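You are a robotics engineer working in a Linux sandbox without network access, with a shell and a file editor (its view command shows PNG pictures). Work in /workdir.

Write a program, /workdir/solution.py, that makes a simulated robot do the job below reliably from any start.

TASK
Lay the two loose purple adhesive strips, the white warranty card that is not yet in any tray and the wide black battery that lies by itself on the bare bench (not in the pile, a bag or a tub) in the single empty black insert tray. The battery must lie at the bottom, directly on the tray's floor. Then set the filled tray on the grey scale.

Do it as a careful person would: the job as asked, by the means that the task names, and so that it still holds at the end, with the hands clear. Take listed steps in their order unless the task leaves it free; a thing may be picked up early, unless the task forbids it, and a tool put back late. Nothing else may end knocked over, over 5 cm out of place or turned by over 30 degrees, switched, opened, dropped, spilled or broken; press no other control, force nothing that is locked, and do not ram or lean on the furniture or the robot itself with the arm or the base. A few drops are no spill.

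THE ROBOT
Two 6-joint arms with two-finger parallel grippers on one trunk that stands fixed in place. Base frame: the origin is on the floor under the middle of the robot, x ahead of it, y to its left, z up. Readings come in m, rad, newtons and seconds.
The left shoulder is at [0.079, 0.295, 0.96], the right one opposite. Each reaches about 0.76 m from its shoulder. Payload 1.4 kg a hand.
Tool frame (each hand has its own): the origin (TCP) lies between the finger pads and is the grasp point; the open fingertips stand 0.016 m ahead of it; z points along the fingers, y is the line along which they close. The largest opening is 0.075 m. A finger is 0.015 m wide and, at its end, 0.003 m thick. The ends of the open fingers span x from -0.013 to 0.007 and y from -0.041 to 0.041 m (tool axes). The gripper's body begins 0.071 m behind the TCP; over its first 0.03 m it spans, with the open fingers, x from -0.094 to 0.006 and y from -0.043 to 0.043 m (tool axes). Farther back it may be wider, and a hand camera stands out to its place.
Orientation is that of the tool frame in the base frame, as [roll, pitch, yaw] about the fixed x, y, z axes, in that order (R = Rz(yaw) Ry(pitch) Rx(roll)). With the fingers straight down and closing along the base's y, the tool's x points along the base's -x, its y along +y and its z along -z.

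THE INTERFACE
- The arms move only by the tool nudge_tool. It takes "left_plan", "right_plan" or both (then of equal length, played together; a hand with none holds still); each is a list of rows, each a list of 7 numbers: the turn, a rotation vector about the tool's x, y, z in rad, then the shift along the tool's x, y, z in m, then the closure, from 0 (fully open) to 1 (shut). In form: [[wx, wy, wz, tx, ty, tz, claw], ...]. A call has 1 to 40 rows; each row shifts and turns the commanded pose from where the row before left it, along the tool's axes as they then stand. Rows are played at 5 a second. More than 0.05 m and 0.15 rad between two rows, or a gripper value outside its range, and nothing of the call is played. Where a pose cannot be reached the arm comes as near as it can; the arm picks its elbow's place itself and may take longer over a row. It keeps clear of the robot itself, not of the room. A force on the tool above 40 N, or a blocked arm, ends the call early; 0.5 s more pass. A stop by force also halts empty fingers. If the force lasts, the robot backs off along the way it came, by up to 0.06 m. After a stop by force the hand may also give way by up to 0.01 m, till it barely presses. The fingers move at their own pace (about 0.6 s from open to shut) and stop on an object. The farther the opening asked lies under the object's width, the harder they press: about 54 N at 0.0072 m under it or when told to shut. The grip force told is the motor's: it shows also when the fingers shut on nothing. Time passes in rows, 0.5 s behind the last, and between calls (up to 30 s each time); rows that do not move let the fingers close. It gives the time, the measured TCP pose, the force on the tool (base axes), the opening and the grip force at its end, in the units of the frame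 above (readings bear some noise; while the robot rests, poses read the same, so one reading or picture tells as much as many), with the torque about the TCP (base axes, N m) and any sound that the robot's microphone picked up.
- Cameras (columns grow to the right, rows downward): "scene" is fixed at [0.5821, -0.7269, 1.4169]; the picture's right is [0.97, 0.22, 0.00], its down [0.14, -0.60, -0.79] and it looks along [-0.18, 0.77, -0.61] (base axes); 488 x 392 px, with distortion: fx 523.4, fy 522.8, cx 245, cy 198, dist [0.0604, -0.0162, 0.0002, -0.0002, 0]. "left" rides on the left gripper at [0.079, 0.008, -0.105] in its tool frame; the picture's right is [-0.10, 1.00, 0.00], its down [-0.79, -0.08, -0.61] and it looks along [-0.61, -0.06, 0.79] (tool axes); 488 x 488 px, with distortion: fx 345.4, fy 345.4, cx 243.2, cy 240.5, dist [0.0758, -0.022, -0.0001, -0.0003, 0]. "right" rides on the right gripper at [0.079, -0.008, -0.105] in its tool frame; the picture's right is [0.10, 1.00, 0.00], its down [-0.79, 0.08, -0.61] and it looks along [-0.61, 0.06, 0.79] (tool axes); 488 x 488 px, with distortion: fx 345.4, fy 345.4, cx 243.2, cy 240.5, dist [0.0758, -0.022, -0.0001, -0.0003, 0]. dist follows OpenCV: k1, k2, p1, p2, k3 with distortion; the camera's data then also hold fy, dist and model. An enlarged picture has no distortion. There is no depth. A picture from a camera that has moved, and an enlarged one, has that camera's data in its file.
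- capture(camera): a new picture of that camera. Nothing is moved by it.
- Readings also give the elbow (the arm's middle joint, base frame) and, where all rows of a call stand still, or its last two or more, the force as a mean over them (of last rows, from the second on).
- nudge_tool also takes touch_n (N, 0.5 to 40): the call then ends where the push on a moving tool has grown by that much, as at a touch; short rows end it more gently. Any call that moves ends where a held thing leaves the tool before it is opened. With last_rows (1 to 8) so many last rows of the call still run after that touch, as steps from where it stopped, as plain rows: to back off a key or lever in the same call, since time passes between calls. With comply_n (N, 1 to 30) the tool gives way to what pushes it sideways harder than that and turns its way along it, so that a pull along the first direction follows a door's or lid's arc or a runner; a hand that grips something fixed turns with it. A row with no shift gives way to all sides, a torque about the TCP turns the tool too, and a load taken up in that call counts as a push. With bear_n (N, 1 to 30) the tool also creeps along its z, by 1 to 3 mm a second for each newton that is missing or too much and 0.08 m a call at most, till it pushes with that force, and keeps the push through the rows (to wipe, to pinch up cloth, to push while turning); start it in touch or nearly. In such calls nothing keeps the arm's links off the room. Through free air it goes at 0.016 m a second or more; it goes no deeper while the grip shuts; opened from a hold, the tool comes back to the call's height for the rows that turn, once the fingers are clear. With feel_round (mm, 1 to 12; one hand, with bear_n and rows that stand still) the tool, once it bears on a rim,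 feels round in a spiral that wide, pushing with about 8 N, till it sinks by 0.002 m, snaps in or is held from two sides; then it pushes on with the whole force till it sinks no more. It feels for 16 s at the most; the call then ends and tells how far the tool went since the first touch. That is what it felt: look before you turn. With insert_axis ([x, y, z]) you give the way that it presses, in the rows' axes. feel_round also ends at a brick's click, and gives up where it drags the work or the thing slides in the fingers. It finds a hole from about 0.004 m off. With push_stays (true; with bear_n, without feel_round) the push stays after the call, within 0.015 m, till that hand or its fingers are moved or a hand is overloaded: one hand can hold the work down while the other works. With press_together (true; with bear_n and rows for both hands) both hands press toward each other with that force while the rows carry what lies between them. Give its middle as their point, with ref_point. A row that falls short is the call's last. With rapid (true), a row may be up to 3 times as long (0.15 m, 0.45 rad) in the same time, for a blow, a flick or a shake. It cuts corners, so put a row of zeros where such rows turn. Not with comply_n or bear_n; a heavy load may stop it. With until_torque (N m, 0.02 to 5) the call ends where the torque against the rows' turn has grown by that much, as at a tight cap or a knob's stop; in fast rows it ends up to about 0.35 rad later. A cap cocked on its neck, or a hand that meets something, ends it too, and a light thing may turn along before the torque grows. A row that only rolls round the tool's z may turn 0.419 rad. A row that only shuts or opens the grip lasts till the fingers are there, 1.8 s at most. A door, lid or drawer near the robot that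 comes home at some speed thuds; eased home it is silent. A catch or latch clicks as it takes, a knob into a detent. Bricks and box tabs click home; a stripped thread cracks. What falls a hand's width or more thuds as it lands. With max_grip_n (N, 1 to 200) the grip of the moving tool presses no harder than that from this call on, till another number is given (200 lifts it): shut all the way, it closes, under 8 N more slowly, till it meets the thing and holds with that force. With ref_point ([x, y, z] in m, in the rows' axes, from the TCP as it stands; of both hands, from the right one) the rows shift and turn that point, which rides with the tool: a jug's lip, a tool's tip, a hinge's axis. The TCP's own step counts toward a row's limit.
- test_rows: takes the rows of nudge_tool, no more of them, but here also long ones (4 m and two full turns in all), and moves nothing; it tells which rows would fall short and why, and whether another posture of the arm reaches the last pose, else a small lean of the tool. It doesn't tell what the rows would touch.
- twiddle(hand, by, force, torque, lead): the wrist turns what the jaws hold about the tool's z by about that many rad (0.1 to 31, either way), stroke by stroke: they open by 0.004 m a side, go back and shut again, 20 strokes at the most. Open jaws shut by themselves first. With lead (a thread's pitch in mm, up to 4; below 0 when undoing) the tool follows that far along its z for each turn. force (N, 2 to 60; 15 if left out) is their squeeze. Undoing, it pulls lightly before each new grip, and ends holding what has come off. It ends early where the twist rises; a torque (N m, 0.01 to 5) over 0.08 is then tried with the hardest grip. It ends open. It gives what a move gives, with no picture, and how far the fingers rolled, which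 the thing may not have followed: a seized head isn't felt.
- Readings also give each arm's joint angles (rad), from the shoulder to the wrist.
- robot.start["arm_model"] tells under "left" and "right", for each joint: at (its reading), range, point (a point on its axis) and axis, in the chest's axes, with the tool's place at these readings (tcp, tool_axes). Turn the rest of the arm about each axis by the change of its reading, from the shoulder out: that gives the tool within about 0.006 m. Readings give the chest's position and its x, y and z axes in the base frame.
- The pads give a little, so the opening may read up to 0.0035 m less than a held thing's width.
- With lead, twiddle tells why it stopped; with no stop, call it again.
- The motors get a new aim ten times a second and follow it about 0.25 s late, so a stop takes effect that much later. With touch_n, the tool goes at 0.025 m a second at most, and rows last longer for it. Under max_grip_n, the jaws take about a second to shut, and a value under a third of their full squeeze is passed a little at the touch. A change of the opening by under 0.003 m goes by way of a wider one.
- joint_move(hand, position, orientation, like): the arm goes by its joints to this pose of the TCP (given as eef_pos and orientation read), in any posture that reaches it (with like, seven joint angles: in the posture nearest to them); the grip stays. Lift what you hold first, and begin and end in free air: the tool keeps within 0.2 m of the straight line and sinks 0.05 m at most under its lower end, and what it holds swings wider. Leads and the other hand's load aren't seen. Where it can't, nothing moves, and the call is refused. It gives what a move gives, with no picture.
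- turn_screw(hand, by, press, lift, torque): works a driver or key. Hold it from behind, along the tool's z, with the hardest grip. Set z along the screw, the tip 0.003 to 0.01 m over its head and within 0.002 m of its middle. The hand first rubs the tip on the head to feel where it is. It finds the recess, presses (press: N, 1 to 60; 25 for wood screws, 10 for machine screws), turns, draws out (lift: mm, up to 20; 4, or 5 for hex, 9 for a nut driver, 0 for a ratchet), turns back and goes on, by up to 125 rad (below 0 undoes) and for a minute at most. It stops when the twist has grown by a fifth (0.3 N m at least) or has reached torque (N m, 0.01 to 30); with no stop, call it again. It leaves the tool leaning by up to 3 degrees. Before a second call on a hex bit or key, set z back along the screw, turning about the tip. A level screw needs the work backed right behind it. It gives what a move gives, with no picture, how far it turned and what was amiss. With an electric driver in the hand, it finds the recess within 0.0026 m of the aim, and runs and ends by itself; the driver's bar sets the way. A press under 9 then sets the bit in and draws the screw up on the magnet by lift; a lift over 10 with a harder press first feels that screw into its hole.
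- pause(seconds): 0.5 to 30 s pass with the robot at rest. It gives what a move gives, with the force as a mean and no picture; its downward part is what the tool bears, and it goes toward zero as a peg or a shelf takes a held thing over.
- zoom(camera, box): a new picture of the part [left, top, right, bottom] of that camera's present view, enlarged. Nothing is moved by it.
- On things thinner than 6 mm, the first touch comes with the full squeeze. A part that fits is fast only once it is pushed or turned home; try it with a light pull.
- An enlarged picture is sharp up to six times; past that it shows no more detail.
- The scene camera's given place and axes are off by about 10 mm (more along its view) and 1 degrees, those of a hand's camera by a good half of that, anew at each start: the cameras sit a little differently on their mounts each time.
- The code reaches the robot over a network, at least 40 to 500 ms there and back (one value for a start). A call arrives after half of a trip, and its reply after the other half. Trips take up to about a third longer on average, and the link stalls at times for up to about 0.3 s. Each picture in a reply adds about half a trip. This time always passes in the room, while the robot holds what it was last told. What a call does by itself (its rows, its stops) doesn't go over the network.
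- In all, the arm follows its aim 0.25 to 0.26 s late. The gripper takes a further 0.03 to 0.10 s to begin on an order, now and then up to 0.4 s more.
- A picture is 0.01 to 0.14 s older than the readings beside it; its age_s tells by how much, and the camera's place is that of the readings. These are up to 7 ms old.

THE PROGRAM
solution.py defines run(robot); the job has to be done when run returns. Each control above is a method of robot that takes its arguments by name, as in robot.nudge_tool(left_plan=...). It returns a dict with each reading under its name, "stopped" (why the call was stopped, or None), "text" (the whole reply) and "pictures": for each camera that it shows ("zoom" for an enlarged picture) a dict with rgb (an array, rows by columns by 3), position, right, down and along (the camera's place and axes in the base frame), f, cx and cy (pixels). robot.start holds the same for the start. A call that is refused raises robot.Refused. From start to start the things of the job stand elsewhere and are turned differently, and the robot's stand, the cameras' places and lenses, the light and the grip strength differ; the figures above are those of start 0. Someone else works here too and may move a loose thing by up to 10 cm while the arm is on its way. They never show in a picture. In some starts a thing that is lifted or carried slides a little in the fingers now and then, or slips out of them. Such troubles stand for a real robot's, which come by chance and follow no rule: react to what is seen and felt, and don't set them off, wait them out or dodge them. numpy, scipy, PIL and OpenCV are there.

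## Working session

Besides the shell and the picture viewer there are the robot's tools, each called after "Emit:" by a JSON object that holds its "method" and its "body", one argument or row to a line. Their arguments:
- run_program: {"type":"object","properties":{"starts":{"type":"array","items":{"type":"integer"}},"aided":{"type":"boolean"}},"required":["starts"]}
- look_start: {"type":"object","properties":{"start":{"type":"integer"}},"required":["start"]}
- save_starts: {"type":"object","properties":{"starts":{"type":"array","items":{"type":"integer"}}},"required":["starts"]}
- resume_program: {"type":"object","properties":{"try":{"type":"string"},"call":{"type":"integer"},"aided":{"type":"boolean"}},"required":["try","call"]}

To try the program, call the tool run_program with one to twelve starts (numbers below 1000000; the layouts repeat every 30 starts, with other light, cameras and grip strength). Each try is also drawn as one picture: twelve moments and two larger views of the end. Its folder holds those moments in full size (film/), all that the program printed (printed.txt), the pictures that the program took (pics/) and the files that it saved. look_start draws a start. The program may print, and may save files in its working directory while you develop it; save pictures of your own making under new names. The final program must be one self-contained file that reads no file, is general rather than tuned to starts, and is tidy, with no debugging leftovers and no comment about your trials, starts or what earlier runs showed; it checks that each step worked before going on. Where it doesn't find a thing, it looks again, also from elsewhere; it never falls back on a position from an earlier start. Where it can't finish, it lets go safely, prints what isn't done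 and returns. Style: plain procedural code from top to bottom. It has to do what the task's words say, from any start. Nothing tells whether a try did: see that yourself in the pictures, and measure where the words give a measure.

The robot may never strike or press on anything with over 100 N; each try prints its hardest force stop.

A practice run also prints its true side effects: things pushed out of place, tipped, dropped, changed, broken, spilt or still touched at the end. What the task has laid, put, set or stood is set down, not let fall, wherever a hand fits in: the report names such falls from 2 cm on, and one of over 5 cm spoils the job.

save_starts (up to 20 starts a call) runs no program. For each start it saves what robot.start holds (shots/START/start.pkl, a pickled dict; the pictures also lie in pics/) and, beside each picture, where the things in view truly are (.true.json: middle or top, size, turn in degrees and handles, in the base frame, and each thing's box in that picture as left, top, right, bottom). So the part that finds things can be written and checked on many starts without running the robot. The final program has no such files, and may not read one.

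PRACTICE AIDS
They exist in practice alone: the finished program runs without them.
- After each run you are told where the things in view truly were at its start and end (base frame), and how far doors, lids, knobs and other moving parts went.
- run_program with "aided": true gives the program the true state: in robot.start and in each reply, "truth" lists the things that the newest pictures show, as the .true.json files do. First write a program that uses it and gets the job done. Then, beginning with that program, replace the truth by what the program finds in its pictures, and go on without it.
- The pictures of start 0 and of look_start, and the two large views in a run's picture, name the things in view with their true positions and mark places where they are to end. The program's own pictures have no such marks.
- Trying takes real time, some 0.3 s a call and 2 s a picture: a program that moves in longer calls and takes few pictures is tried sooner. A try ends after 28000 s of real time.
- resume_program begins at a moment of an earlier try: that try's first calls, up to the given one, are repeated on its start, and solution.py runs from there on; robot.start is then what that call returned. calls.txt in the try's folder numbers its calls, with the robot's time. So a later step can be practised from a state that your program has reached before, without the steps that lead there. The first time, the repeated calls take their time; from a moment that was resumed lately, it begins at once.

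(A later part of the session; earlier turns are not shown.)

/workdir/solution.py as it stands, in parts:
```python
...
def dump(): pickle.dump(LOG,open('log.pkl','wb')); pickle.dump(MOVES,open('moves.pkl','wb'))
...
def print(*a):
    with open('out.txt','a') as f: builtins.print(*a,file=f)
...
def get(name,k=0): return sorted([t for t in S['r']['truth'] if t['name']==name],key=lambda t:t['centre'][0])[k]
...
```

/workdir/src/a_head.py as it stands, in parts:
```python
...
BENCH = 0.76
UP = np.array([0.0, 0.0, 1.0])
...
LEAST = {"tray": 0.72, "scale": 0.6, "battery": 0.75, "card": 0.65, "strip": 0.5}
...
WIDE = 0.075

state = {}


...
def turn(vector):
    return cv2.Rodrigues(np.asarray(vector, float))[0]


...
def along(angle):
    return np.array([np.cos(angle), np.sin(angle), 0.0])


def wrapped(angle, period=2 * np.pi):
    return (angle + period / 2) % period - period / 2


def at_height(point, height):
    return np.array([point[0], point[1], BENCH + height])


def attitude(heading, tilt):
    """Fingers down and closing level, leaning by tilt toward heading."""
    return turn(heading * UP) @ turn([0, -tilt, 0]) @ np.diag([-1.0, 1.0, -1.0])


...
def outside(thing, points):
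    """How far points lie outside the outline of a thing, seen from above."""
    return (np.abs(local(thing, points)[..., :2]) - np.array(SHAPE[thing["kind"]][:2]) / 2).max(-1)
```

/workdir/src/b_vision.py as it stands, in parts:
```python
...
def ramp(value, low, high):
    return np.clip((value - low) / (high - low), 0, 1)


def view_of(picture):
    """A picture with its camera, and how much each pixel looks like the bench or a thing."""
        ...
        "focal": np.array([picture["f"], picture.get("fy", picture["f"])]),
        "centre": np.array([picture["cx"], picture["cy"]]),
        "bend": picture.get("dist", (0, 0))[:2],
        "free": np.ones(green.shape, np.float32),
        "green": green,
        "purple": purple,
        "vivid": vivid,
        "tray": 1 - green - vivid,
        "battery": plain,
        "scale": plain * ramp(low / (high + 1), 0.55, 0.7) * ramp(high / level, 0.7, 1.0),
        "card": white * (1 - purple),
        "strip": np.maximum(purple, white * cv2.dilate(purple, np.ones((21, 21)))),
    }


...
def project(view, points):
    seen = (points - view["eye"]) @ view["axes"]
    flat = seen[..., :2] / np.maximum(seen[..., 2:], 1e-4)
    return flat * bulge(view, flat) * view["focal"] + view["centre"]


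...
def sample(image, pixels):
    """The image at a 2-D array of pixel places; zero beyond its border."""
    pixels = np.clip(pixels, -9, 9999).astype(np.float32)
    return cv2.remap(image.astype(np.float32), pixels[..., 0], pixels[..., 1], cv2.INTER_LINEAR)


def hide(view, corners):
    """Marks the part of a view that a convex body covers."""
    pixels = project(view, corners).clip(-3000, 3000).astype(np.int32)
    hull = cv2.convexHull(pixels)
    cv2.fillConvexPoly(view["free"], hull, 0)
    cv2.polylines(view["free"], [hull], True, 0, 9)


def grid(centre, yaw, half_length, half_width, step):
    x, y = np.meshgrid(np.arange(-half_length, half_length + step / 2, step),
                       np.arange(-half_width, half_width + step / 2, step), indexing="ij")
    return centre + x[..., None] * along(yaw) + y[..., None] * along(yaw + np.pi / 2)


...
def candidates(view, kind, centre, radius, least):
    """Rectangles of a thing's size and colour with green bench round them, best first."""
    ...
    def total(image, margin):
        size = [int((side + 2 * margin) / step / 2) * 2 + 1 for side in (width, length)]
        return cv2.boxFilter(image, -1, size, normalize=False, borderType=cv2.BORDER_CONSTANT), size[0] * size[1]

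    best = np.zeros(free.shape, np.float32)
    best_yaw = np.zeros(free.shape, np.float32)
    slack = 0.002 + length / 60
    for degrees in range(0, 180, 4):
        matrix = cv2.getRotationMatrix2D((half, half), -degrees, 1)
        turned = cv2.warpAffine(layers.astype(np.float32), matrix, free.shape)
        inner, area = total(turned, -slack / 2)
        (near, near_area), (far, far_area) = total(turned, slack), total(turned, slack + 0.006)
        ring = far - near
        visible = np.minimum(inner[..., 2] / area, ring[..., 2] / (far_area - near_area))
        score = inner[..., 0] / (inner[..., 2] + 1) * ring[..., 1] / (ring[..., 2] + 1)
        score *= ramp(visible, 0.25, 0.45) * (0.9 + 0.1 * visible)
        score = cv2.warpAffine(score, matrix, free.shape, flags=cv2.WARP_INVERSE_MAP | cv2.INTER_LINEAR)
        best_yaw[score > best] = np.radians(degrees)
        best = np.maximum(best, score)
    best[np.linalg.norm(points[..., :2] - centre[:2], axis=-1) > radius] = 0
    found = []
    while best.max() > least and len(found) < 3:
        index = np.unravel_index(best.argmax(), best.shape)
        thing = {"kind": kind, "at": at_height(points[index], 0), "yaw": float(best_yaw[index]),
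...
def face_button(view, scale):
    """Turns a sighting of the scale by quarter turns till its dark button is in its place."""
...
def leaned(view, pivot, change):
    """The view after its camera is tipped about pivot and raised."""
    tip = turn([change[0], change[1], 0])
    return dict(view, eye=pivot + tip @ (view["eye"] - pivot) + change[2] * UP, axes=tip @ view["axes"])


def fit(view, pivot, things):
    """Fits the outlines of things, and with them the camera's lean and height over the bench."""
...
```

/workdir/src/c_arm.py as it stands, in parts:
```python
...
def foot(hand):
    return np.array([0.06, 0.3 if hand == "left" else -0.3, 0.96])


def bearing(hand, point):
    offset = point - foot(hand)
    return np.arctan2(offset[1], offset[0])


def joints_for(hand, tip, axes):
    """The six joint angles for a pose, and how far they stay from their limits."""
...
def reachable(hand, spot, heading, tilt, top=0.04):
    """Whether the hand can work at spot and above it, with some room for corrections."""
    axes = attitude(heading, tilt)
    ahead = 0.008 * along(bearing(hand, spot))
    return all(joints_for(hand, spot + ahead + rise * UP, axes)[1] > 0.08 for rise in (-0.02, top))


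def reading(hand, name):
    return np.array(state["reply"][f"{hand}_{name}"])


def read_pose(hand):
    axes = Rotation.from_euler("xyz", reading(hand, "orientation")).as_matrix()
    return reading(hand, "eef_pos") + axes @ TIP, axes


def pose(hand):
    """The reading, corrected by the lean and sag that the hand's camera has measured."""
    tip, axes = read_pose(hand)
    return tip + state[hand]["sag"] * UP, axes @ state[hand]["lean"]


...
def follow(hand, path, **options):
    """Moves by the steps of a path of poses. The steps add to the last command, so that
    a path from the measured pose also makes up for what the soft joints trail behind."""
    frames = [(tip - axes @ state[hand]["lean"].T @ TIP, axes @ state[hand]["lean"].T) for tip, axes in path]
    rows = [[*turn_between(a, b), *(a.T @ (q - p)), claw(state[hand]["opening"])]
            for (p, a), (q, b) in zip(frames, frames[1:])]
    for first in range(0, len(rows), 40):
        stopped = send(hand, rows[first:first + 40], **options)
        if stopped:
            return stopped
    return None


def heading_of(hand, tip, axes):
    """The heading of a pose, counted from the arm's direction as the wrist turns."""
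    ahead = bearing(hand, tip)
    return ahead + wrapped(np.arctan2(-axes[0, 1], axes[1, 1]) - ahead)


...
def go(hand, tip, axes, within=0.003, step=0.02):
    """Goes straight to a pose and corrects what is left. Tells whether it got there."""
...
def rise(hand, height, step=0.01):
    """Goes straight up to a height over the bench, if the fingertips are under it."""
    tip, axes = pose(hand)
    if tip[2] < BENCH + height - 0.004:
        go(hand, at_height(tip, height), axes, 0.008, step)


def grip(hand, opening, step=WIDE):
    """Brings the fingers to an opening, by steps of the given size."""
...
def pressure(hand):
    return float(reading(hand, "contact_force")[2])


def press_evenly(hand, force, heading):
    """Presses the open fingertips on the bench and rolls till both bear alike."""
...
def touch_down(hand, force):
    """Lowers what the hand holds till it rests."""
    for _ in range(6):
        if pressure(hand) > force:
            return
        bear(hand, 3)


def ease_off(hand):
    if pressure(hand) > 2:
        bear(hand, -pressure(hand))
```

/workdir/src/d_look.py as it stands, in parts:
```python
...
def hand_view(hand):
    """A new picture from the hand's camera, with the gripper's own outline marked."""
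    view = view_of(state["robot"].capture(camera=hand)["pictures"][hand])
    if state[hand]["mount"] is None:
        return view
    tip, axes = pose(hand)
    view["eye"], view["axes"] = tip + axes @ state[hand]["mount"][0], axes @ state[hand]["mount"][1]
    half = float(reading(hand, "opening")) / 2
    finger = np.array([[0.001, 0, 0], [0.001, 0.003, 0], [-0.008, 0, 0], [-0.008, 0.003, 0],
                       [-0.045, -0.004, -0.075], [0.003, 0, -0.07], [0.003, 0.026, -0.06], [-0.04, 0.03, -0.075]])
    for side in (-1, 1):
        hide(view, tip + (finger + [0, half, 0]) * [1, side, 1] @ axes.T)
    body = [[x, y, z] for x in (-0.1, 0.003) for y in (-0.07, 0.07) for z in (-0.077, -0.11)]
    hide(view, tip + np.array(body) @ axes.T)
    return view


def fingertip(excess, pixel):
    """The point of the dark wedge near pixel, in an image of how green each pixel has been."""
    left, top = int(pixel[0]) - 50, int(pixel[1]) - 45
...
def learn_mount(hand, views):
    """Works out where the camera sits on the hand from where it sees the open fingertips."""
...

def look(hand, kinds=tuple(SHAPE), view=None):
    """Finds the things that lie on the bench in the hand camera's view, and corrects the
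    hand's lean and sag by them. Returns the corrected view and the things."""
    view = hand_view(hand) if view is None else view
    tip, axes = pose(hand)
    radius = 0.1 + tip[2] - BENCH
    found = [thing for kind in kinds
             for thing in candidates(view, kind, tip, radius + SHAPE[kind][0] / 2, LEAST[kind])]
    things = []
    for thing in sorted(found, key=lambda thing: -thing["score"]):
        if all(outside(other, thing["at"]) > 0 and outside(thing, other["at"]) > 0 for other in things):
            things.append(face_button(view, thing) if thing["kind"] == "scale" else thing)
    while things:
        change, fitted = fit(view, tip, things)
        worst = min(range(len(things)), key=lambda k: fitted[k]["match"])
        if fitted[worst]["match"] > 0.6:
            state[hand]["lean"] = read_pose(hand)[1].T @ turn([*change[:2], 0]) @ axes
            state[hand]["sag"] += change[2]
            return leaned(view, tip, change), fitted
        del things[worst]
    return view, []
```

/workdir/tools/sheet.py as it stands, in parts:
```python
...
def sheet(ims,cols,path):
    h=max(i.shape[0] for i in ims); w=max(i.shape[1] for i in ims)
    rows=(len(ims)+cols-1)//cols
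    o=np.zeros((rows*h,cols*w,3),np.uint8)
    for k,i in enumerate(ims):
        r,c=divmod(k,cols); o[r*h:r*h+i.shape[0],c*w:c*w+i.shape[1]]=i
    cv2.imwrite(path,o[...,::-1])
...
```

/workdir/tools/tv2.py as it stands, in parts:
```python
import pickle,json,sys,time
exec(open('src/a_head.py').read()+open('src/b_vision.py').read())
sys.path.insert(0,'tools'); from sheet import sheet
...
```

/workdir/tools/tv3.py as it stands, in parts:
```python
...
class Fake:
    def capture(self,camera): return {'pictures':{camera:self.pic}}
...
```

View /workdir/view/m.png

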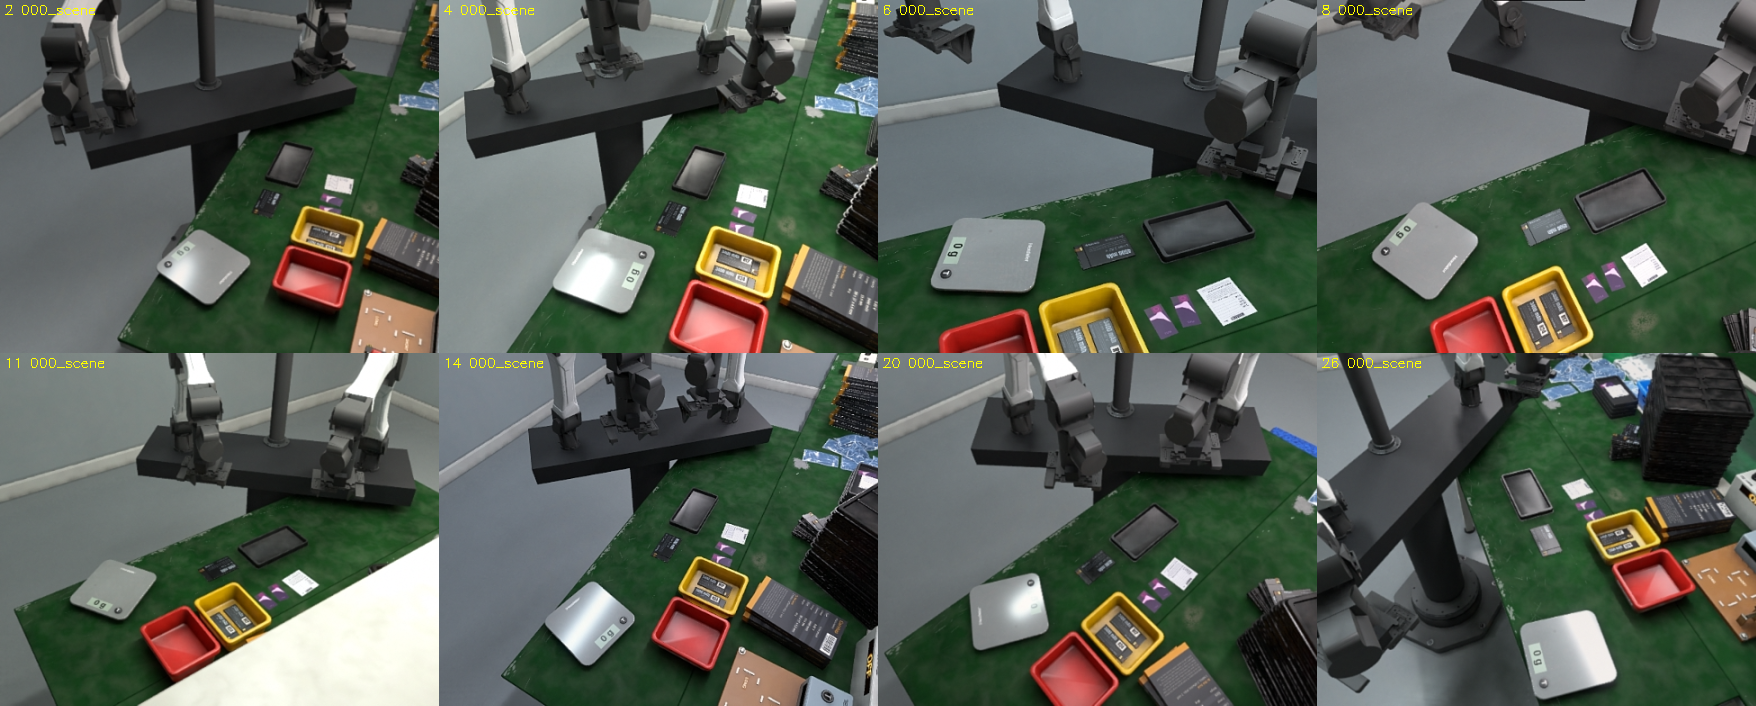

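```bash
cd /workdir && python3 - <<'EOF'
s=open('src/b_vision.py').read()
s=s.replace('''"battery": plain,''','''"battery": plain * (1 - 0.2 * white),''')
open('src/b_vision.py','w').write(s)
s=open('src/c_arm.py').read()
s=s.replace('''            for (p, a), (q, b) in zip(frames, frames[1:])]
''','''            for (p, a), (q, b) in zip(frames, frames[1:] + frames[-1:])]
    rows.append(rows[-1])
''')
open('src/c_arm.py','w').write(s)
s=open('src/d_look.py').read()
s=s.replace('''    hide(view, tip + np.array(body) @ axes.T)
''','''    hide(view, tip + np.array(body) @ axes.T)
    if state[hand]["holding"] in PINCH:
        length = HELD_LENGTH[state[hand]["holding"]] / 2 + 0.004
        level = grid(tip, heading_of(hand, tip, axes), length, half, 0.002).reshape(-1, 3)
        hide(view, np.vstack([level, level + 0.016 * UP * (state[hand]["holding"] != "battery")]))
''')
s=s.replace('''            return leaned(view, tip, change), fitted
''','''            state["seen"].update({thing["kind"]: thing for thing in fitted})
            return leaned(view, tip, change), fitted
''')
s+='''def overlook(hand, place, swivel=0.0):
    """Holds the hand's camera high over a place on the bench."""
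    rise(hand, 0.05, 0.02)
    ahead = bearing(hand, place)
    distance = np.linalg.norm((place - foot(hand))[:2])
    radius = np.clip(distance - 0.04, 0.27, 0.46)
    tip = at_height(foot(hand) + radius * along(ahead), 0.15)
    wanted = np.clip(np.arctan2(distance - radius + 0.076, 0.27) - 0.42, 0, 0.5)
    for tilt in np.arange(wanted, 0.7, 0.05):
        if joints_for(hand, tip, attitude(ahead + swivel, tilt))[1] > 0.1:
            break
    go(hand, tip, attitude(ahead + swivel, tilt), 0.025, 0.035)


def places_to_look(hand, kind):
    """Where a thing was last seen, then where the scene camera shows one, then all round."""
    if kind in state["seen"]:
        yield state["seen"][kind]["at"]
    scene = view_of(state["robot"].capture(camera="scene")["pictures"]["scene"])
    for thing in candidates(scene, kind, np.array([0.45, 0, 0]), 0.5, LEAST[kind] - 0.05):
        yield thing["at"]
    inward = -1 if hand == "left" else 1
    for radius, degrees in ((0.48, 35), (0.48, 10), (0.48, 55), (0.6, 25), (0.6, 0), (0.6, 45), (0.33, 30), (0.48, -15)):
        yield foot(hand) + radius * along(inward * np.radians(degrees))


def get_ready(hand):
    """Opens a hand and turns it over the bench till its camera has seen both fingertips."""
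    grip(hand, WIDE)
    views = []
    for place in places_to_look(hand, "tray"):
        for swivel in (0.4, 0.0):
            overlook(hand, place, swivel)
            views.append(hand_view(hand))
        learn_mount(hand, views)
        if state[hand]["mount"] is not None:
            return
    raise Unfinished(f"the {hand} camera does not show the fingertips")


def find(hand, kind):
    """Looks from one place after another till a thing of this kind is seen well."""
    for place in places_to_look(hand, kind):
        for _ in range(2):
            overlook(hand, place)
            view, things = look(hand)
            things = [thing for thing in things if thing["kind"] == kind]
            if not things:
                break
            if things[0]["shown"] > 0.6 and things[0].get("button", True):
                return view, things[0]
            place = things[0]["at"]
    return None, None


'''
open('src/d_look.py','w').write(s)
s=open('src/a_head.py').read()
s=s.replace('''state = {}
''','''# The opening to which the fingers close on each thing, and its length along the fingers' way.
PINCH = {"battery": 0.045, "card": 0.053, "strip": 0.044}
HELD_LENGTH = {"battery": 0.098, "card": 0.072, "strip": 0.030}
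RELEASE = {"battery": 0.064, "card": 0.069, "strip": 0.063}
CARRY = 0.030

state = {}


class Unfinished(Exception):
    """The job cannot be taken further."""
''')
open('src/a_head.py','w').write(s)
EOF
cat > src/e_fill.py <<'EOF'
# ---------------------------------------------------------------- filling the tray

def grasp_line(thing):
    """The heading, up to a half turn, at which the fingers close across a thing."""
    return thing["yaw"] + (np.pi / 2 if thing["kind"] == "strip" else 0)


def toward(heading, line):
    """The direction of a line that is nearer to heading."""
    return heading + wrapped(line - heading, np.pi)


def headings_at(hand, thing, tilt):
    first = toward(bearing(hand, thing["at"]), grasp_line(thing))
    return [heading for heading in (first, first + np.pi) if reachable(hand, thing["at"], heading, tilt)]


def least_tilt(hand, thing, tray):
    """The least lean of the fingers with which the hand reaches both a thing and the tray."""
    for tilt in np.radians(np.arange(20 if thing["kind"] == "strip" else 8, 44, 2)):
        if headings_at(hand, thing, tilt) and headings_at(hand, tray, tilt):
            return tilt
    return None


def sight_again(hand, thing, view=None):
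    """The same thing as the hand's camera sees it now, or None if it is no longer there."""
    view, things = look(hand, view=view)
    near = [other for other in things
            if other["kind"] == thing["kind"] and np.linalg.norm(other["at"] - thing["at"]) < 0.03]
    return view, min(near, key=lambda other: np.linalg.norm(other["at"] - thing["at"]), default=None)


def holds(hand, view, kind):
    if kind == "battery":
        return abs(reading(hand, "opening") - 0.055) < 0.004 and reading(hand, "grasp_force") > 15
    tip, axes = pose(hand)
    arch = grid(tip + 0.012 * UP, heading_of(hand, tip, axes), 0.008, 0.008, 0.002)
    return sample(view[kind], project(view, arch)).mean() > 0.5


def let_go(hand, opening):
    grip(hand, opening, 0.003)
    state[hand]["holding"] = None
    rise(hand, 0.045)


def pick(hand, thing, tilt):
    """Stands the fingertips on the bench either side of a thing, closes them on its edges
    and lifts it. A sheet bows up between them. Tells whether the hand holds it."""
    kind = thing["kind"]
    heading = headings_at(hand, thing, tilt)[0]
    grip(hand, WIDE)
    height = 0.036
    for _ in range(5):
        go(hand, at_height(thing["at"], height), attitude(heading, tilt), height / 6)
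        seen = sight_again(hand, thing)[1]
        if seen is None:
            return False
        shift = np.linalg.norm(seen["at"] - thing["at"]) + 0.05 * abs(wrapped(grasp_line(seen) - heading, np.pi))
        thing, heading = seen, toward(heading, grasp_line(seen))
        if height < 0.02 and shift < 0.006:
            break
        if shift < 0.015:
            height = 0.014
    else:
        return False
    if not go(hand, at_height(thing["at"], 0.003), attitude(heading, tilt), 0.003, 0.008):
        return False
    press_evenly(hand, 6 if kind == "battery" else 9, heading)
    grip(hand, PINCH[kind], 0.006)
    ease_off(hand)
    state[hand]["holding"] = kind
    go(hand, at_height(thing["at"], CARRY), attitude(heading, tilt), 0.008, 0.01)
    return holds(hand, hand_view(hand), kind)


def lay(hand, kind, tray, tilt, ahead):
    """Carries what the hand holds low over the tray, lines it up there and lets it go just
    over what lies in the tray. Tells whether it was still held then."""
    heading = headings_at(hand, tray, tilt)[0]
    for _ in range(5):
        go(hand, at_height(tray["at"] + ahead * along(heading), CARRY), attitude(heading, tilt), 0.005)
        view = hand_view(hand)
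        if not holds(hand, view, kind):
            return False
        seen = sight_again(hand, tray, view)[1]
        if seen is None:
            tray = find(hand, "tray")[1]
            if tray is None or not headings_at(hand, tray, tilt):
                raise Unfinished("the tray is out of sight or reach")
            heading = headings_at(hand, tray, tilt)[0]
            continue
        shift = np.linalg.norm(seen["at"] - tray["at"])
        tray, heading = seen, toward(heading, seen["yaw"])
        if shift < 0.008:
            break
    else:
        raise Unfinished("the hand cannot be lined up with the tray")
    spot = tray["at"] + ahead * along(heading)
    go(hand, at_height(spot, 0.018), attitude(heading, tilt), 0.002, 0.008)
    go(hand, at_height(spot, 0.005 if kind == "battery" else 0.009), attitude(heading, tilt), 0.0025, 0.005)
    if kind == "battery":
        touch_down(hand, 4)
    held = holds(hand, hand_view(hand), kind)
    let_go(hand, RELEASE[kind])
    return held


def load(hand, kind, ahead):
    for _ in range(5):
        thing = find(hand, kind)[1]
        if thing is None:
            raise Unfinished(f"no loose {kind} is to be seen")
        tray = state["seen"]["tray"]
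        tilt = least_tilt(hand, thing, tray)
        if tilt is None:
            raise Unfinished(f"the {kind} is out of reach")
        if pick(hand, thing, tilt) and lay(hand, kind, tray, tilt, ahead):
            look(hand)
            return
        let_go(hand, WIDE)
    raise Unfinished(f"the {kind} does not stay in the hand")


def park(hand):
    rise(hand, 0.1, 0.03)
    side = 1 if hand == "left" else -1
    go(hand, at_height([0.28, 0.4 * side], 0.2), attitude(0, 0.1), 0.03, 0.04)


def begin(robot):
    state.clear()
    state.update(robot=robot, reply=robot.start, seen={})
    for hand in ("left", "right"):
        state[hand] = {"mount": None, "lean": np.eye(3), "sag": 0.0, "opening": WIDE, "holding": None}


def fill():
    park("right")
    get_ready("left")
    if find("left", "tray")[1] is None:
        raise Unfinished("no empty tray is to be seen")
    for kind, ahead in (("battery", 0), ("card", 0), ("strip", -0.017), ("strip", 0.017)):
        load("left", kind, ahead)
    park("left")


EOF
cat > src/z_dev.py <<'EOF'
# ================= development wrapper
import builtins, pickle, time, traceback
np.set_printoptions(precision=1, suppress=True, linewidth=200)
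LOG=[]; DEV={'n':0,'truth':{}, 'depth':0}
NAME={'insert tray':'tray','check scale':'scale','wide battery':'battery','warranty card':'card','adhesive strip':'strip'}
def log(*a):
    with open('out.txt','a') as f: builtins.print(f"[{DEV['n']}]"+' '*DEV['depth'],*a,file=f)
def fmt(x):
    if isinstance(x,dict) and 'kind' in x: return f"<{x['kind']} {x['at'][0]:.3f},{x['at'][1]:.3f} y{np.degrees(x['yaw']):.0f} s{x.get('score',0):.2f} m{x.get('match',0):.2f} v{x.get('shown',0):.1f}>"
    if isinstance(x,dict): return 'view' if 'rgb' in x else '{'+' '.join(f'{k}={fmt(v)}' for k,v in x.items())+'}'
    if isinstance(x,(list,tuple)): return '('+' '.join(fmt(y) for y in x)+')'
    if isinstance(x,np.ndarray): return 'R' if x.ndim>1 else '['+','.join(f'{v:.3f}' for v in x)+']'
    if isinstance(x,float): return f'{x:.3f}'
    return str(x)
def truth_now():
    out=[]
    for t in DEV.get('last',[]):
        k=NAME.get(t['name'])
        if k and k!='scale': out.append(f"{k[:4]}{t['centre']}"+(f" y{t['yaw']:.0f} t{t['tilt']}" if 'tilt' in t else f" top{t['top_z']}"))
    return ' '.join(out)
class Spy:
    def __init__(s,r): s.r=r; s.start=r.start
    def __getattr__(s,name):
        def call(**kw):
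            out=getattr(s.r,name)(**kw); DEV['n']+=1
            if out.get('truth'): DEV['last']=out['truth']
            if out.get('stopped'): log('STOPPED',out['stopped'][:110])
            if name=='capture':
                h=kw['camera']; p=dict(out['pictures'][h]); p['rgb']=cv2.imencode('.png',p['rgb'])[1]
                LOG.append(dict(n=DEV['n'],cam=h,pic=p,state={k:v for k,v in state['reply'].items() if k not in('pictures','text','truth','arm_model')},truth=out.get('truth'),hand=dict(state.get(h,{})),seen=dict(state['seen'])))
            return out
        return call
def hs(h):
    tip,ax=pose(h); return f"tip={fmt(tip-BENCH*UP)} Fz={pressure(h):.1f} w={float(reading(h,'opening')):.4f}"
def trace(name,before=False,after=None):
    if name not in globals(): return
    f=globals()[name]
    def g(*a,**k):
        if before: log('>',name,fmt(a)); DEV['depth']+=1
        try: r=f(*a,**k)
        finally:
            if before: DEV['depth']-=1
        extra=after(a,r) if after else ''
        if extra is not None: log('<',name,'' if before else fmt([x for x in a if not isinstance(x,dict)]),'=',fmt(r),extra)
        return r
    globals()[name]=g
for n in('find',): trace(n,True)
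for n in('pick','lay','load','take_tray','carry_tray','set_down','weigh','push_in'): trace(n,True,lambda a,r:'\n        TRUTH '+truth_now())
trace('look',after=lambda a,r:f"lean={np.degrees(Rotation.from_matrix(state[a[0]]['lean']).as_rotvec())} sag={state[a[0]]['sag']*1000:.1f} h={(pose(a[0])[0][2]-BENCH)*1000:.0f}")
trace('go',after=lambda a,r:None if r else 'MISS '+hs(a[0]))
for n in('press_evenly','touch_down','holds'): trace(n,after=lambda a,r:hs(a[0]))
trace('learn_mount',after=lambda a,r:fmt(state[a[0]]['mount']))
for n in('plan_carry','contains','least_tilt','plans'): trace(n)
_run=run
def run(robot):
    t0=time.process_time()
    try: _run(Spy(robot))
    except Exception: log(traceback.format_exc()); raise
    finally: log('END cpu',round(time.process_time()-t0),truth_now()); pickle.dump(LOG,open('log.pkl','wb'))
EOF
cat > dev/x1.py <<'EOF'
def run(robot):
    begin(robot)
    fill()
    get_ready("right")
    find("right","scale")
    find("right","tray")
EOF
cat src/{a_head,b_vision,c_arm,d_look,e_fill}.py dev/x1.py src/z_dev.py > solution.py; python3 -c "import solution"
```

```text
(no output)
```

Emit:
{"method": "run_program", "body": {
  "starts": [7,5],
  "aided": true
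}}

```text
start 7: the program crashed; ended at 120 s after 74 calls; force stops 0; side effects: wide battery is still touched; picture: runs/013_start7/film.png
truly, at the start (base frame, m): wide battery middle [0.445, -0.021, 0.762], turned -45.0 degrees; insert top [0.324, 0.115, 0.762], turned -45.0 degrees; adhesive strip middle [0.499, 0.145, 0.76], its own corners [[0.467, 0.139, 0.76], [0.486, 0.116, 0.76], [0.53, 0.151, 0.76], [0.511, 0.174, 0.76]], 100% lying open; adhesive strip middle [0.534, 0.117, 0.76], its own corners [[0.504, 0.105, 0.76], [0.527, 0.086, 0.76], [0.564, 0.128, 0.76], [0.541, 0.148, 0.76]], 100% lying open; warranty card middle [0.453, 0.198, 0.76], its own corners [[0.405, 0.191, 0.76], [0.454, 0.15, 0.76], [0.5, 0.205, 0.76], [0.451, 0.246, 0.76]], 100% lying open; insert tray middle [0.325, 0.113, 0.767], turned -45.0 degrees; check scale middle [0.569, -0.184, 0.769], turned 101.0 degrees; phone battery middle [0.531, 0.405, 0.821], turned -173.0 degrees; phone battery middle [0.533, 0.406, 0.816], turned -170.0 degrees; phone battery middle [0.532, 0.401, 0.807], turned -165.0 degrees; phone battery middle [0.533, 0.405, 0.812], turned -169.0 degrees; phone battery middle [0.536, 0.403, 0.803], turned -164.0 degrees; phone battery middle [0.535, 0.398, 0.794], turned -156.0 degrees; phone battery middle [0.536, 0.402, 0.798], turned -163.0 degrees; phone battery middle [0.536, 0.396, 0.789], turned -157.0 degrees; phone battery middle [0.536, 0.394, 0.785], turned -157.0 degrees
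truly, at the end (base frame, m): wide battery middle [0.476, 0.409, 0.912], turned 17.0 degrees; insert tray middle [0.325, 0.113, 0.767], turned -45.0 degrees; check scale middle [0.569, -0.184, 0.769], turned 101.0 degrees; phone battery middle [0.537, 0.438, 0.825], turned -89.0 degrees; short battery middle [0.532, 0.456, 0.821], turned -81.0 degrees; short battery middle [0.529, 0.454, 0.807], turned -75.0 degrees; short battery middle [0.536, 0.458, 0.812], turned -80.0 degrees; short battery middle [0.526, 0.458, 0.767], turned -57.0 degrees; short battery middle [0.524, 0.459, 0.762], turned -56.0 degrees; black blister tray middle [0.678, 0.485, 0.908], turned -74.0 degrees; black blister tray middle [0.677, 0.487, 0.953], turned -74.0 degrees; black blister tray middle [0.68, 0.486, 0.926], turned -74.0 degrees; black blister tray middle [0.679, 0.485, 0.899], turned -74.0 degrees; black blister tray middle [0.679, 0.488, 0.935], turned -75.0 degrees; black blister tray middle [0.68, 0.488, 0.917], turned -74.0 degrees; black blister tray middle [0.68, 0.487, 0.944], turned -74.0 degrees
truly, parts that move: check scale tare button slides from 0 (shut) to 2 (open) mm: -0 at the start, -0 to -0 on the way, -0 at the end
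Traceback (most recent call last):
  File "solution.py", line 813, in run
    try: _run(Spy(robot))
         ~~~~^^^^^^^^^^^^
  File "solution.py", line 753, in run
    fill()
    ~~~~^^
  File "solution.py", line 747, in fill
    load("left", kind, ahead)
    ~~~~^^^^^^^^^^^^^^^^^^^^^
  File "solution.py", line 796, in g
    try: r=f(*a,**k)
           ~^^^^^^^^
  File "solution.py", line 721, in load
    if pick(hand, thing, tilt) and lay(hand, kind, tray, tilt, ahead):
                                   ~~~^^^^^^^^^^^^^^^^^^^^^^^^^^^^^^^
  File "solution.py", line 796, in g
    try: r=f(*a,**k)
           ~^^^^^^^^
  File "solution.py", line 693, in lay
    raise Unfinished("the tray is out of sight or reach")
<run_path>.Unfinished: the tray is out of sight or reach

start 5: the program crashed; ended at 76 s after 56 calls; force stops 0; side effects: wide battery is still touched; picture: runs/013_start5/film.png
truly, at the start (base frame, m): wide battery middle [0.481, -0.057, 0.762], turned -45.0 degrees; insert top [0.359, 0.079, 0.762], turned -45.0 degrees; adhesive strip middle [0.534, 0.11, 0.76], its own corners [[0.503, 0.104, 0.76], [0.522, 0.08, 0.76], [0.565, 0.116, 0.76], [0.546, 0.139, 0.76]], 100% lying open; adhesive strip middle [0.569, 0.081, 0.76], its own corners [[0.54, 0.07, 0.76], [0.562, 0.05, 0.76], [0.599, 0.093, 0.76], [0.576, 0.112, 0.76]], 100% lying open; warranty card middle [0.488, 0.163, 0.76], its own corners [[0.44, 0.156, 0.76], [0.489, 0.114, 0.76], [0.536, 0.17, 0.76], [0.487, 0.211, 0.76]], 100% lying open; insert tray middle [0.361, 0.078, 0.767], turned -45.0 degrees; check scale middle [0.616, -0.255, 0.769], turned 90.0 degrees; short battery middle [0.564, 0.416, 0.794], turned -67.0 degrees; short battery middle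 [0.561, 0.422, 0.767], turned -57.0 degrees; short battery middle [0.571, 0.417, 0.771], turned -60.0 degrees; short battery middle [0.559, 0.424, 0.762], turned -56.0 degrees; phone battery middle [0.645, 0.027, 0.765], turned 45.0 degrees; returns tub middle [0.661, 0.011, 0.785], turned -45.0 degrees; phone battery middle [0.677, -0.006, 0.765], turned 46.0 degrees
truly, at the end (base frame, m): wide battery middle [0.472, 0.407, 0.93], turned 18.0 degrees; insert top [0.359, 0.079, 0.762], turned -45.0 degrees; adhesive strip middle [0.534, 0.11, 0.76], its own corners [[0.503, 0.104, 0.76], [0.522, 0.08, 0.76], [0.565, 0.116, 0.76], [0.546, 0.139, 0.76]], 100% lying open; adhesive strip middle [0.569, 0.081, 0.76], its own corners [[0.54, 0.07, 0.76], [0.562, 0.05, 0.76], [0.599, 0.093, 0.76], [0.576, 0.112, 0.76]], 100% lying open; warranty card middle [0.488, 0.163, 0.76], its own corners [[0.44, 0.156, 0.76], [0.489, 0.114, 0.76], [0.536, 0.17, 0.76], [0.487, 0.211, 0.76]], 100% lying open; insert tray middle [0.361, 0.078, 0.767], turned -45.0 degrees; check scale middle [0.616, -0.255, 0.769], turned 90.0 degrees; phone battery middle [0.573, 0.403, 0.825], turned -89.0 degrees; phone battery middle [0.566, 0.37, 0.821], turned -173.0 degrees; phone battery middle [0.568, 0.37, 0.816], turned -170.0 degrees; phone battery middle [0.569, 0.369, 0.812], turned -169.0 degrees; phone battery middle [0.567, 0.366, 0.807], turned -165.0 degrees; phone battery middle [0.571, 0.363, 0.794], turned -156.0 degrees; phone battery middle [0.571, 0.361, 0.789], turned -157.0 degrees; phone battery middle [0.571, 0.359, 0.785], turned -157.0 degrees; phone battery middle [0.571, 0.359, 0.78], turned -154.0 degrees
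truly, parts that move: check scale tare button slides from 0 (shut) to 2 (open) mm: -0 at the start, -0 to -0 on the way, -0 at the end
Traceback (most recent call last):
  File "solution.py", line 813, in run
    try: _run(Spy(robot))
         ~~~~^^^^^^^^^^^^
  File "solution.py", line 753, in run
    fill()
    ~~~~^^
  File "solution.py", line 747, in fill
    load("left", kind, ahead)
    ~~~~^^^^^^^^^^^^^^^^^^^^^
  File "solution.py", line 796, in g
    try: r=f(*a,**k)
           ~^^^^^^^^
  File "solution.py", line 721, in load
    if pick(hand, thing, tilt) and lay(hand, kind, tray, tilt, ahead):
                                   ~~~^^^^^^^^^^^^^^^^^^^^^^^^^^^^^^^
  File "solution.py", line 796, in g
    try: r=f(*a,**k)
           ~^^^^^^^^
  File "solution.py", line 693, in lay
    raise Unfinished("the tray is out of sight or reach")
<run_path>.Unfinished: the tray is out of sight or reach
```

```bash
cd /workdir && cut -c1-260 runs/013_start7/out.txt | head -40; cat > tools/pics.py <<'EOF'
import sys,pickle,cv2,numpy as np
sys.path.insert(0,'/workdir/tools'); from sheet import sheet
L=pickle.load(open(f'/workdir/runs/{sys.argv[1]}/log.pkl','rb')); a,b=int(sys.argv[2]),int(sys.argv[3]); sc=float(sys.argv[4]) if len(sys.argv)>4 else 0.6
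ims=[]
for l in L:
    if a<=l['n']<=b:
        im=cv2.resize(cv2.imdecode(l['pic']['rgb'],1),None,fx=sc,fy=sc,interpolation=cv2.INTER_AREA); cv2.putText(im,f"{l['n']} {l['cam']}",(4,14),0,0.5,(255,255,0),1); ims.append(im)
sheet(ims,min(len(ims),int(1500/(488*sc))),'/workdir/view/m.png'); print(len(ims))
EOF
python3 tools/pics.py 013_start7 0 45
```

```text
[7] < learn_mount (left (view view)) = None None
[11] < learn_mount (left (view view view view)) = None ([0.073,0.006,-0.117] R)
[11] > find (left tray)
[14]  < look (left) = (view (<battery 0.448,-0.029 y131 s0.90 m0.98 v0.8> <scale 0.562,-0.205 y7 s0.84 m1.00 v0.9>)) lean=[ 0.9 -0.3 -0.5] sag=-1.0 h=142
[16]  < look (left) = (view (<strip 0.510,0.135 y35 s0.97 m0.98 v1.0> <strip 0.544,0.104 y45 s0.96 m0.95 v1.0> <battery 0.446,-0.028 y131 s0.94 m0.89 v1.0> <scale 0.560,-0.202 y367 s0.92 m1.00 v0.5> <battery 0.378,0.066 y41 s0.80 m1.00 v0.4>)) lean=[ 0.2 -0.7 
[18]  < look (left) = (view (<strip 0.532,0.111 y45 s0.98 m0.98 v1.0> <strip 0.498,0.142 y35 s0.97 m0.95 v1.0> <card 0.456,0.199 y46 s0.95 m1.00 v0.6>)) lean=[ 0.2 -1.2 -0.4] sag=-0.6 h=147
[20]  < look (left) = (view (<battery 0.462,-0.032 y130 s0.92 m0.95 v1.0> <tray 0.545,-0.204 y96 s0.87 m0.96 v0.5>)) lean=[-2.2  1.  -0.2] sag=8.5 h=163
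[22]  < look (left) = (view (<battery 0.444,-0.034 y132 s0.90 m0.94 v0.8> <scale 0.562,-0.210 y280 s0.78 m1.00 v0.8>)) lean=[ 3.5  0.2 -2.8] sag=2.7 h=135
[24]  < look (left) = (view (<strip 0.543,0.107 y47 s0.96 m1.00 v1.0> <strip 0.508,0.137 y37 s0.94 m1.00 v0.9> <battery 0.449,-0.029 y132 s0.92 m0.97 v0.8>)) lean=[ 1.3 -2.2 -2.2] sag=-0.9 h=152
[26]  < look (left) = (view ()) lean=[ 1.3 -2.2 -2.2] sag=-0.9 h=153
[28]  < look (left) = (view (<battery 0.452,-0.030 y132 s0.92 m0.97 v1.0> <scale 0.568,-0.202 y9 s0.64 m1.00 v0.9>)) lean=[-0.2  0.7 -1.8] sag=9.3 h=162
[30]  < look (left) = (view (<strip 0.535,0.102 y48 s0.93 m0.94 v0.8> <tray 0.326,0.109 y132 s0.93 m0.95 v0.8> <strip 0.501,0.132 y38 s0.92 m0.92 v0.6> <battery 0.441,-0.033 y132 s0.91 m0.98 v0.6> <card 0.456,0.188 y48 s0.89 m1.00 v0.6>)) lean=[ 0.1 -0.9 -1.8]
[30] < find  = (view <tray 0.326,0.109 y132 s0.93 m0.95 v0.8>) 
[30] > load (left battery 0)
[30]  > find (left battery)
[32]   < look (left) = (view (<battery 0.449,-0.030 y132 s0.93 m0.96 v1.0> <strip 0.545,0.106 y46 s0.91 m1.00 v0.6> <scale 0.565,-0.200 y9 s0.85 m1.00 v0.8>)) lean=[-0.3  0.1 -1.7] sag=5.4 h=161
[32]  < find  = (view <battery 0.449,-0.030 y132 s0.93 m0.96 v1.0>) 
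[32]  < least_tilt (left) = 0.209 
[32]  > pick (left <battery 0.449,-0.030 y132 s0.93 m0.96 v1.0> 0.209)
[35]   < look (left) = (view (<battery 0.453,-0.028 y133 s0.95 m0.96 v1.0>)) lean=[-0.4 -1.5 -1.7] sag=1.4 h=32
[38]   < look (left) = (view (<battery 0.452,-0.027 y133 s0.95 m0.91 v1.0>)) lean=[-0.4 -1.4 -1.7] sag=1.2 h=13
[42]   < press_evenly (left 6 -0.825) = None tip=[0.453,-0.026,0.003] Fz=5.0 w=0.0750
[47]   < holds (left battery) = True tip=[0.450,-0.025,0.025] Fz=-2.1 w=0.0550
[47]  < pick  = True 
        TRUTH batt[0.443, -0.018, 0.783] y-45 t1 stri[0.499, 0.145, 0.76] top0.76 card[0.453, 0.198, 0.76] top0.76 tray[0.325, 0.113, 0.767] y-45 t0
[47]  > lay (left battery <tray 0.326,0.109 y132 s0.93 m0.95 v0.8> 0.209 0)
[50]   < holds (left battery) = True tip=[0.328,0.109,0.031] Fz=-1.2 w=0.0550
[50]   < look (left) = (view ()) lean=[-0.4 -1.4 -1.7] sag=1.2 h=31
[50]   > find (left tray)
[53]    < look (left) = (view (<card 0.456,0.189 y47 s0.97 m1.00 v1.0>)) lean=[-0.6 -0.3 -1.7] sag=-0.3 h=148
[56]    < look (left) = (view ()) lean=[-0.6 -0.3 -1.7] sag=-0.3 h=157
[58]    < look (left) = (view (<strip 0.507,0.138 y36 s0.98 m0.98 v1.0> <strip 0.542,0.108 y46 s0.97 m0.98 v1.0>)) lean=[-0.4 -0.5 -1.8] sag=-0.3 h=152
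[60]    < look (left) = (view (<strip 0.536,0.110 y46 s0.95 m0.97 v0.7> <strip 0.502,0.141 y36 s0.87 m1.00 v0.4>)) lean=[ 0.3 -1.2 -1.8] sag=1.8 h=152
[62]    < look (left) = (view ()) lean=[ 0.3 -1.2 -1.8] sag=1.8 h=151
[64]    < look (left) = (view (<strip 0.506,0.138 y36 s0.94 m1.00 v0.6>)) lean=[ 0.8 -1.3 -1.9] sag=0.4 h=151
[66]    < look (left) = (view (<strip 0.498,0.148 y36 s0.73 m1.00 v0.4>)) lean=[-0.1 -1.4 -1.7] sag=-0.7 h=147
[68]    < look (left) = (view (<tray 0.585,-0.253 y9 s0.79 m1.00 v0.4>)) lean=[ 0.4 -1.2 -1.8] sag=3.0 h=155
[70]    < look (left) = (view ()) lean=[ 0.4 -1.2 -1.8] sag=3.0 h=143
[72]    < look (left) = (view (<card 0.456,0.188 y48 s0.96 m1.00 v0.6>)) lean=[ 0.1 -0.8 -1.8] sag=1.8 h=149
[74]    < look (left) = (view ()) lean=[ 0.1 -0.8 -1.8] sag=1.8 h=152
18
```

View /workdir/view/m.png

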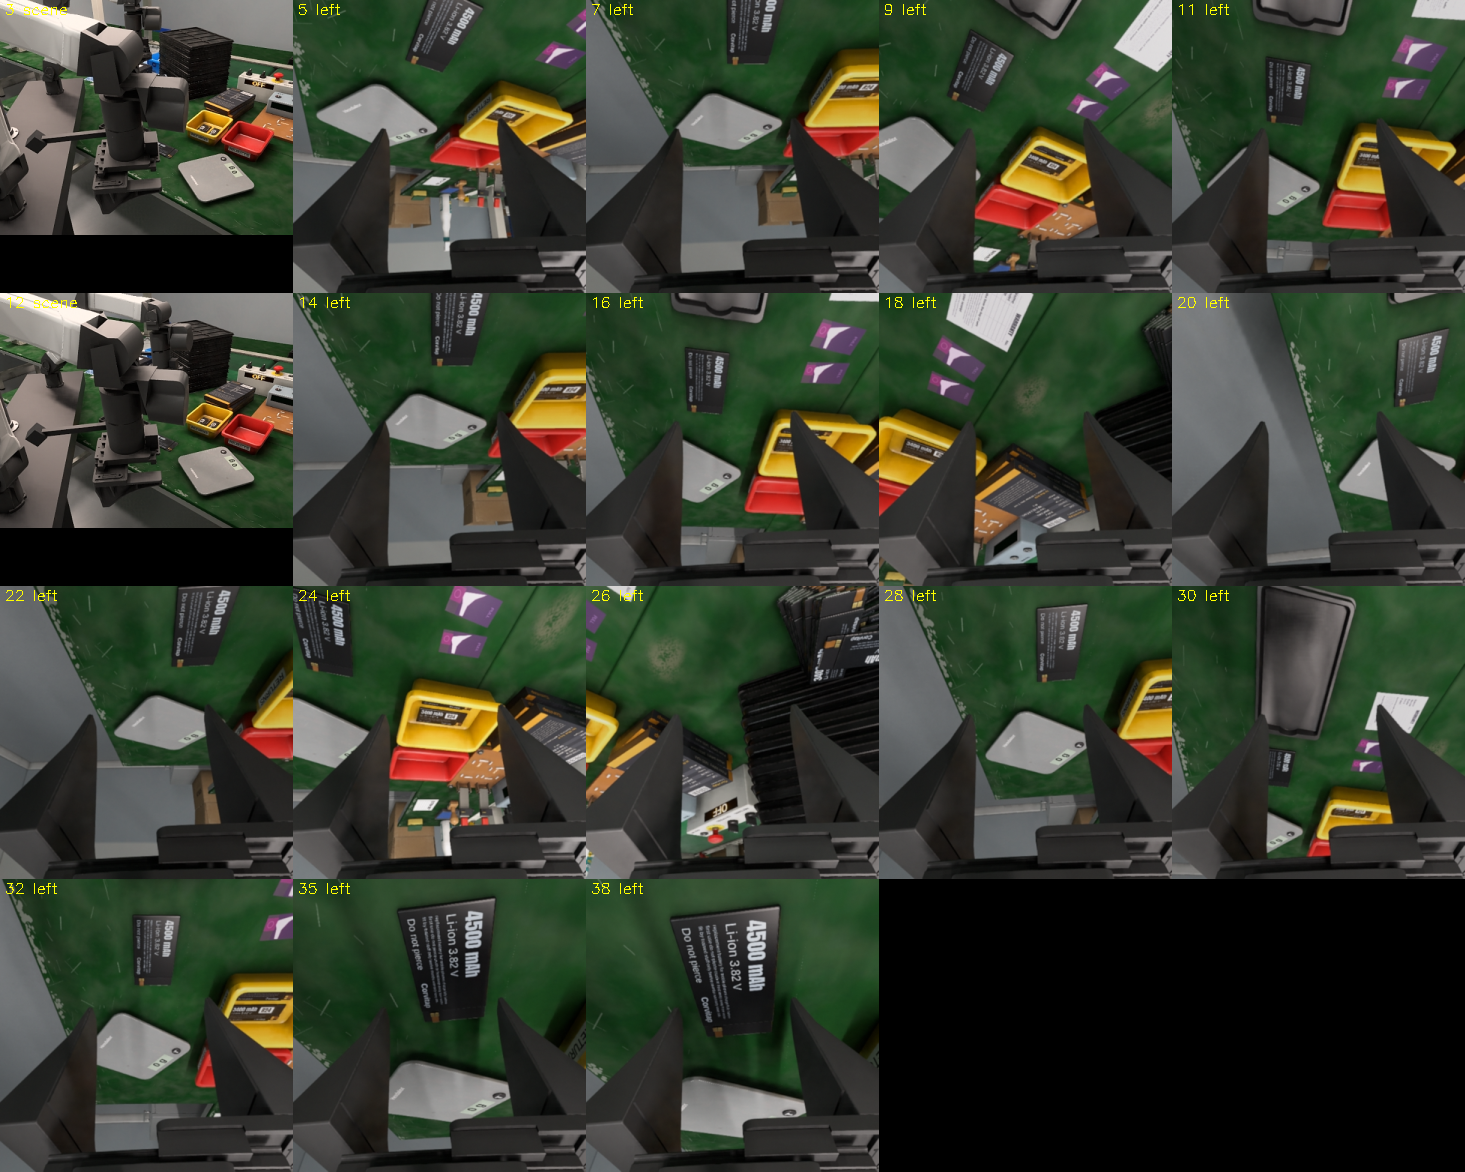

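```bash
cd /workdir && python3 - <<'EOF'
s=open('src/b_vision.py').read()
s=s.replace('''        inner, area = total(turned, -slack / 2)
''','''        inner = total(turned, -slack / 2)[0]
''').replace('''visible = np.minimum(inner[..., 2] / area, ring[..., 2] / (far_area - near_area))
        score = inner[..., 0] / (inner[..., 2] + 1) * ring[..., 1] / (ring[..., 2] + 1)
        score *= ramp(visible, 0.25, 0.45) * (0.9 + 0.1 * visible)''','''visible = ring[..., 2] / (far_area - near_area)
        score = inner[..., 0] / (inner[..., 2] + 3) * ring[..., 1] / (ring[..., 2] + 1)
        score *= ramp(visible, 0.2, 0.35) * (0.9 + 0.1 * visible)''')
open('src/b_vision.py','w').write(s)
s=open('src/d_look.py').read()
a=s.index('def look('); b=s.index('def overlook')
s=s[:a]+'''def same(a, b):
    return a["kind"] == b["kind"] and np.linalg.norm(a["at"] - b["at"]) < 0.025


def forget(thing):
    state["seen"] = [other for other in state["seen"] if not same(thing, other)]


def credible(thing):
    """A thing that is only partly in view counts only where it has been seen before."""
    if any(same(thing, other) for other in state["seen"]):
        return thing["match"] > 0.6
    return thing["match"] > 0.7 and thing["match"] * thing["shown"] > 0.55


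def look(hand, view=None):
    """Finds the things that lie on the bench in the hand camera's view, and corrects the
    hand's lean and sag by them. Returns the corrected view and the things."""
    view = hand_view(hand) if view is None else view
    tip, axes = pose(hand)
    radius = 0.08 + tip[2] - BENCH
    found = [thing for kind in SHAPE
             for thing in candidates(view, kind, tip, radius + SHAPE[kind][0] / 2, LEAST[kind])]
    things = []
    for thing in sorted(found, key=lambda thing: -thing["score"]):
        if all(outside(other, thing["at"]) > 0 and outside(thing, other["at"]) > 0 for other in things):
            things.append(face_button(view, thing) if thing["kind"] == "scale" else thing)
    while things:
        change, fitted = fit(view, tip, things)
        doubtful = [k for k, thing in enumerate(fitted) if not credible(thing)]
        if not doubtful:
            state[hand]["lean"] = read_pose(hand)[1].T @ turn([*change[:2], 0]) @ axes
            state[hand]["sag"] += change[2]
            for thing in fitted:
                forget(thing)
            state["seen"] = fitted + state["seen"]
            return leaned(view, tip, change), fitted
        del things[min(doubtful, key=lambda k: fitted[k]["match"] * fitted[k]["shown"])]
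    return view, []


'''+s[b:]
a=s.index('def places_to_look'); b=s.index('def get_ready')
s=s[:a]+'''def scene_sightings(picture, kind):
    return candidates(view_of(picture), kind, np.array([0.45, 0, 0]), 0.45, LEAST[kind])


def places_to_look(hand, kind):
    """Where a thing has been seen, then where the scene camera shows one, then all round."""
    yield from [thing["at"] for thing in state["seen"] if thing["kind"] == kind][:3]
    for picture in (state["robot"].start["pictures"]["scene"], None):
        picture = picture or state["robot"].capture(camera="scene")["pictures"]["scene"]
        yield from [thing["at"] for thing in scene_sightings(picture, kind)]
    inward = -1 if hand == "left" else 1
    for radius, degrees in ((0.35, 35), (0.48, 25), (0.48, 45), (0.6, 30), (0.6, 5), (0.45, 5), (0.35, 60)):
        yield foot(hand) + radius * along(inward * np.radians(degrees))


'''+s[b:]
s=s.replace('''            things = [thing for thing in things if thing["kind"] == kind]
            if not things:
                break
            if things[0]["shown"] > 0.6 and things[0].get("button", True):
                return view, things[0]
            place = things[0]["at"]
''','''            thing = max((thing for thing in things if thing["kind"] == kind),
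                        key=lambda thing: thing["shown"] * thing["score"], default=None)
            if thing is None:
                break
            if thing["shown"] > 0.5 and thing.get("button", True):
                return view, thing
            place = thing["at"]
''')
open('src/d_look.py','w').write(s)
s=open('src/e_fill.py').read()
a=s.index('    view, things = look(hand, view=view)'); b=s.index('def holds')
s=s[:a]+'''    view, things = look(hand, view)
    near = [other for other in things if same(thing, other)]
    return view, min(near, key=lambda other: np.linalg.norm(other["at"] - thing["at"]), default=None)


'''+s[b:]
s=s.replace('''tray = state["seen"]["tray"]''','''tray = next(other for other in state["seen"] if other["kind"] == "tray")''').replace("seen={}","seen=[]")
s=s.replace('''    state[hand]["holding"] = kind
''','''    state[hand]["holding"] = kind
    forget(thing)
''')
open('src/e_fill.py','w').write(s)
s=open('src/z_dev.py').read()
s=s.replace("seen=dict(state['seen'])","seen=list(state['seen'])").replace("except Exception: log(traceback.format_exc()); raise","except Exception: log(traceback.format_exc()[-900:]); builtins.print('EXC')")
open('src/z_dev.py','w').write(s)
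EOF
cat src/{a_head,b_vision,c_arm,d_look,e_fill}.py dev/x1.py src/z_dev.py > solution.py; python3 -c "import solution"
```

```text
(no output)
```

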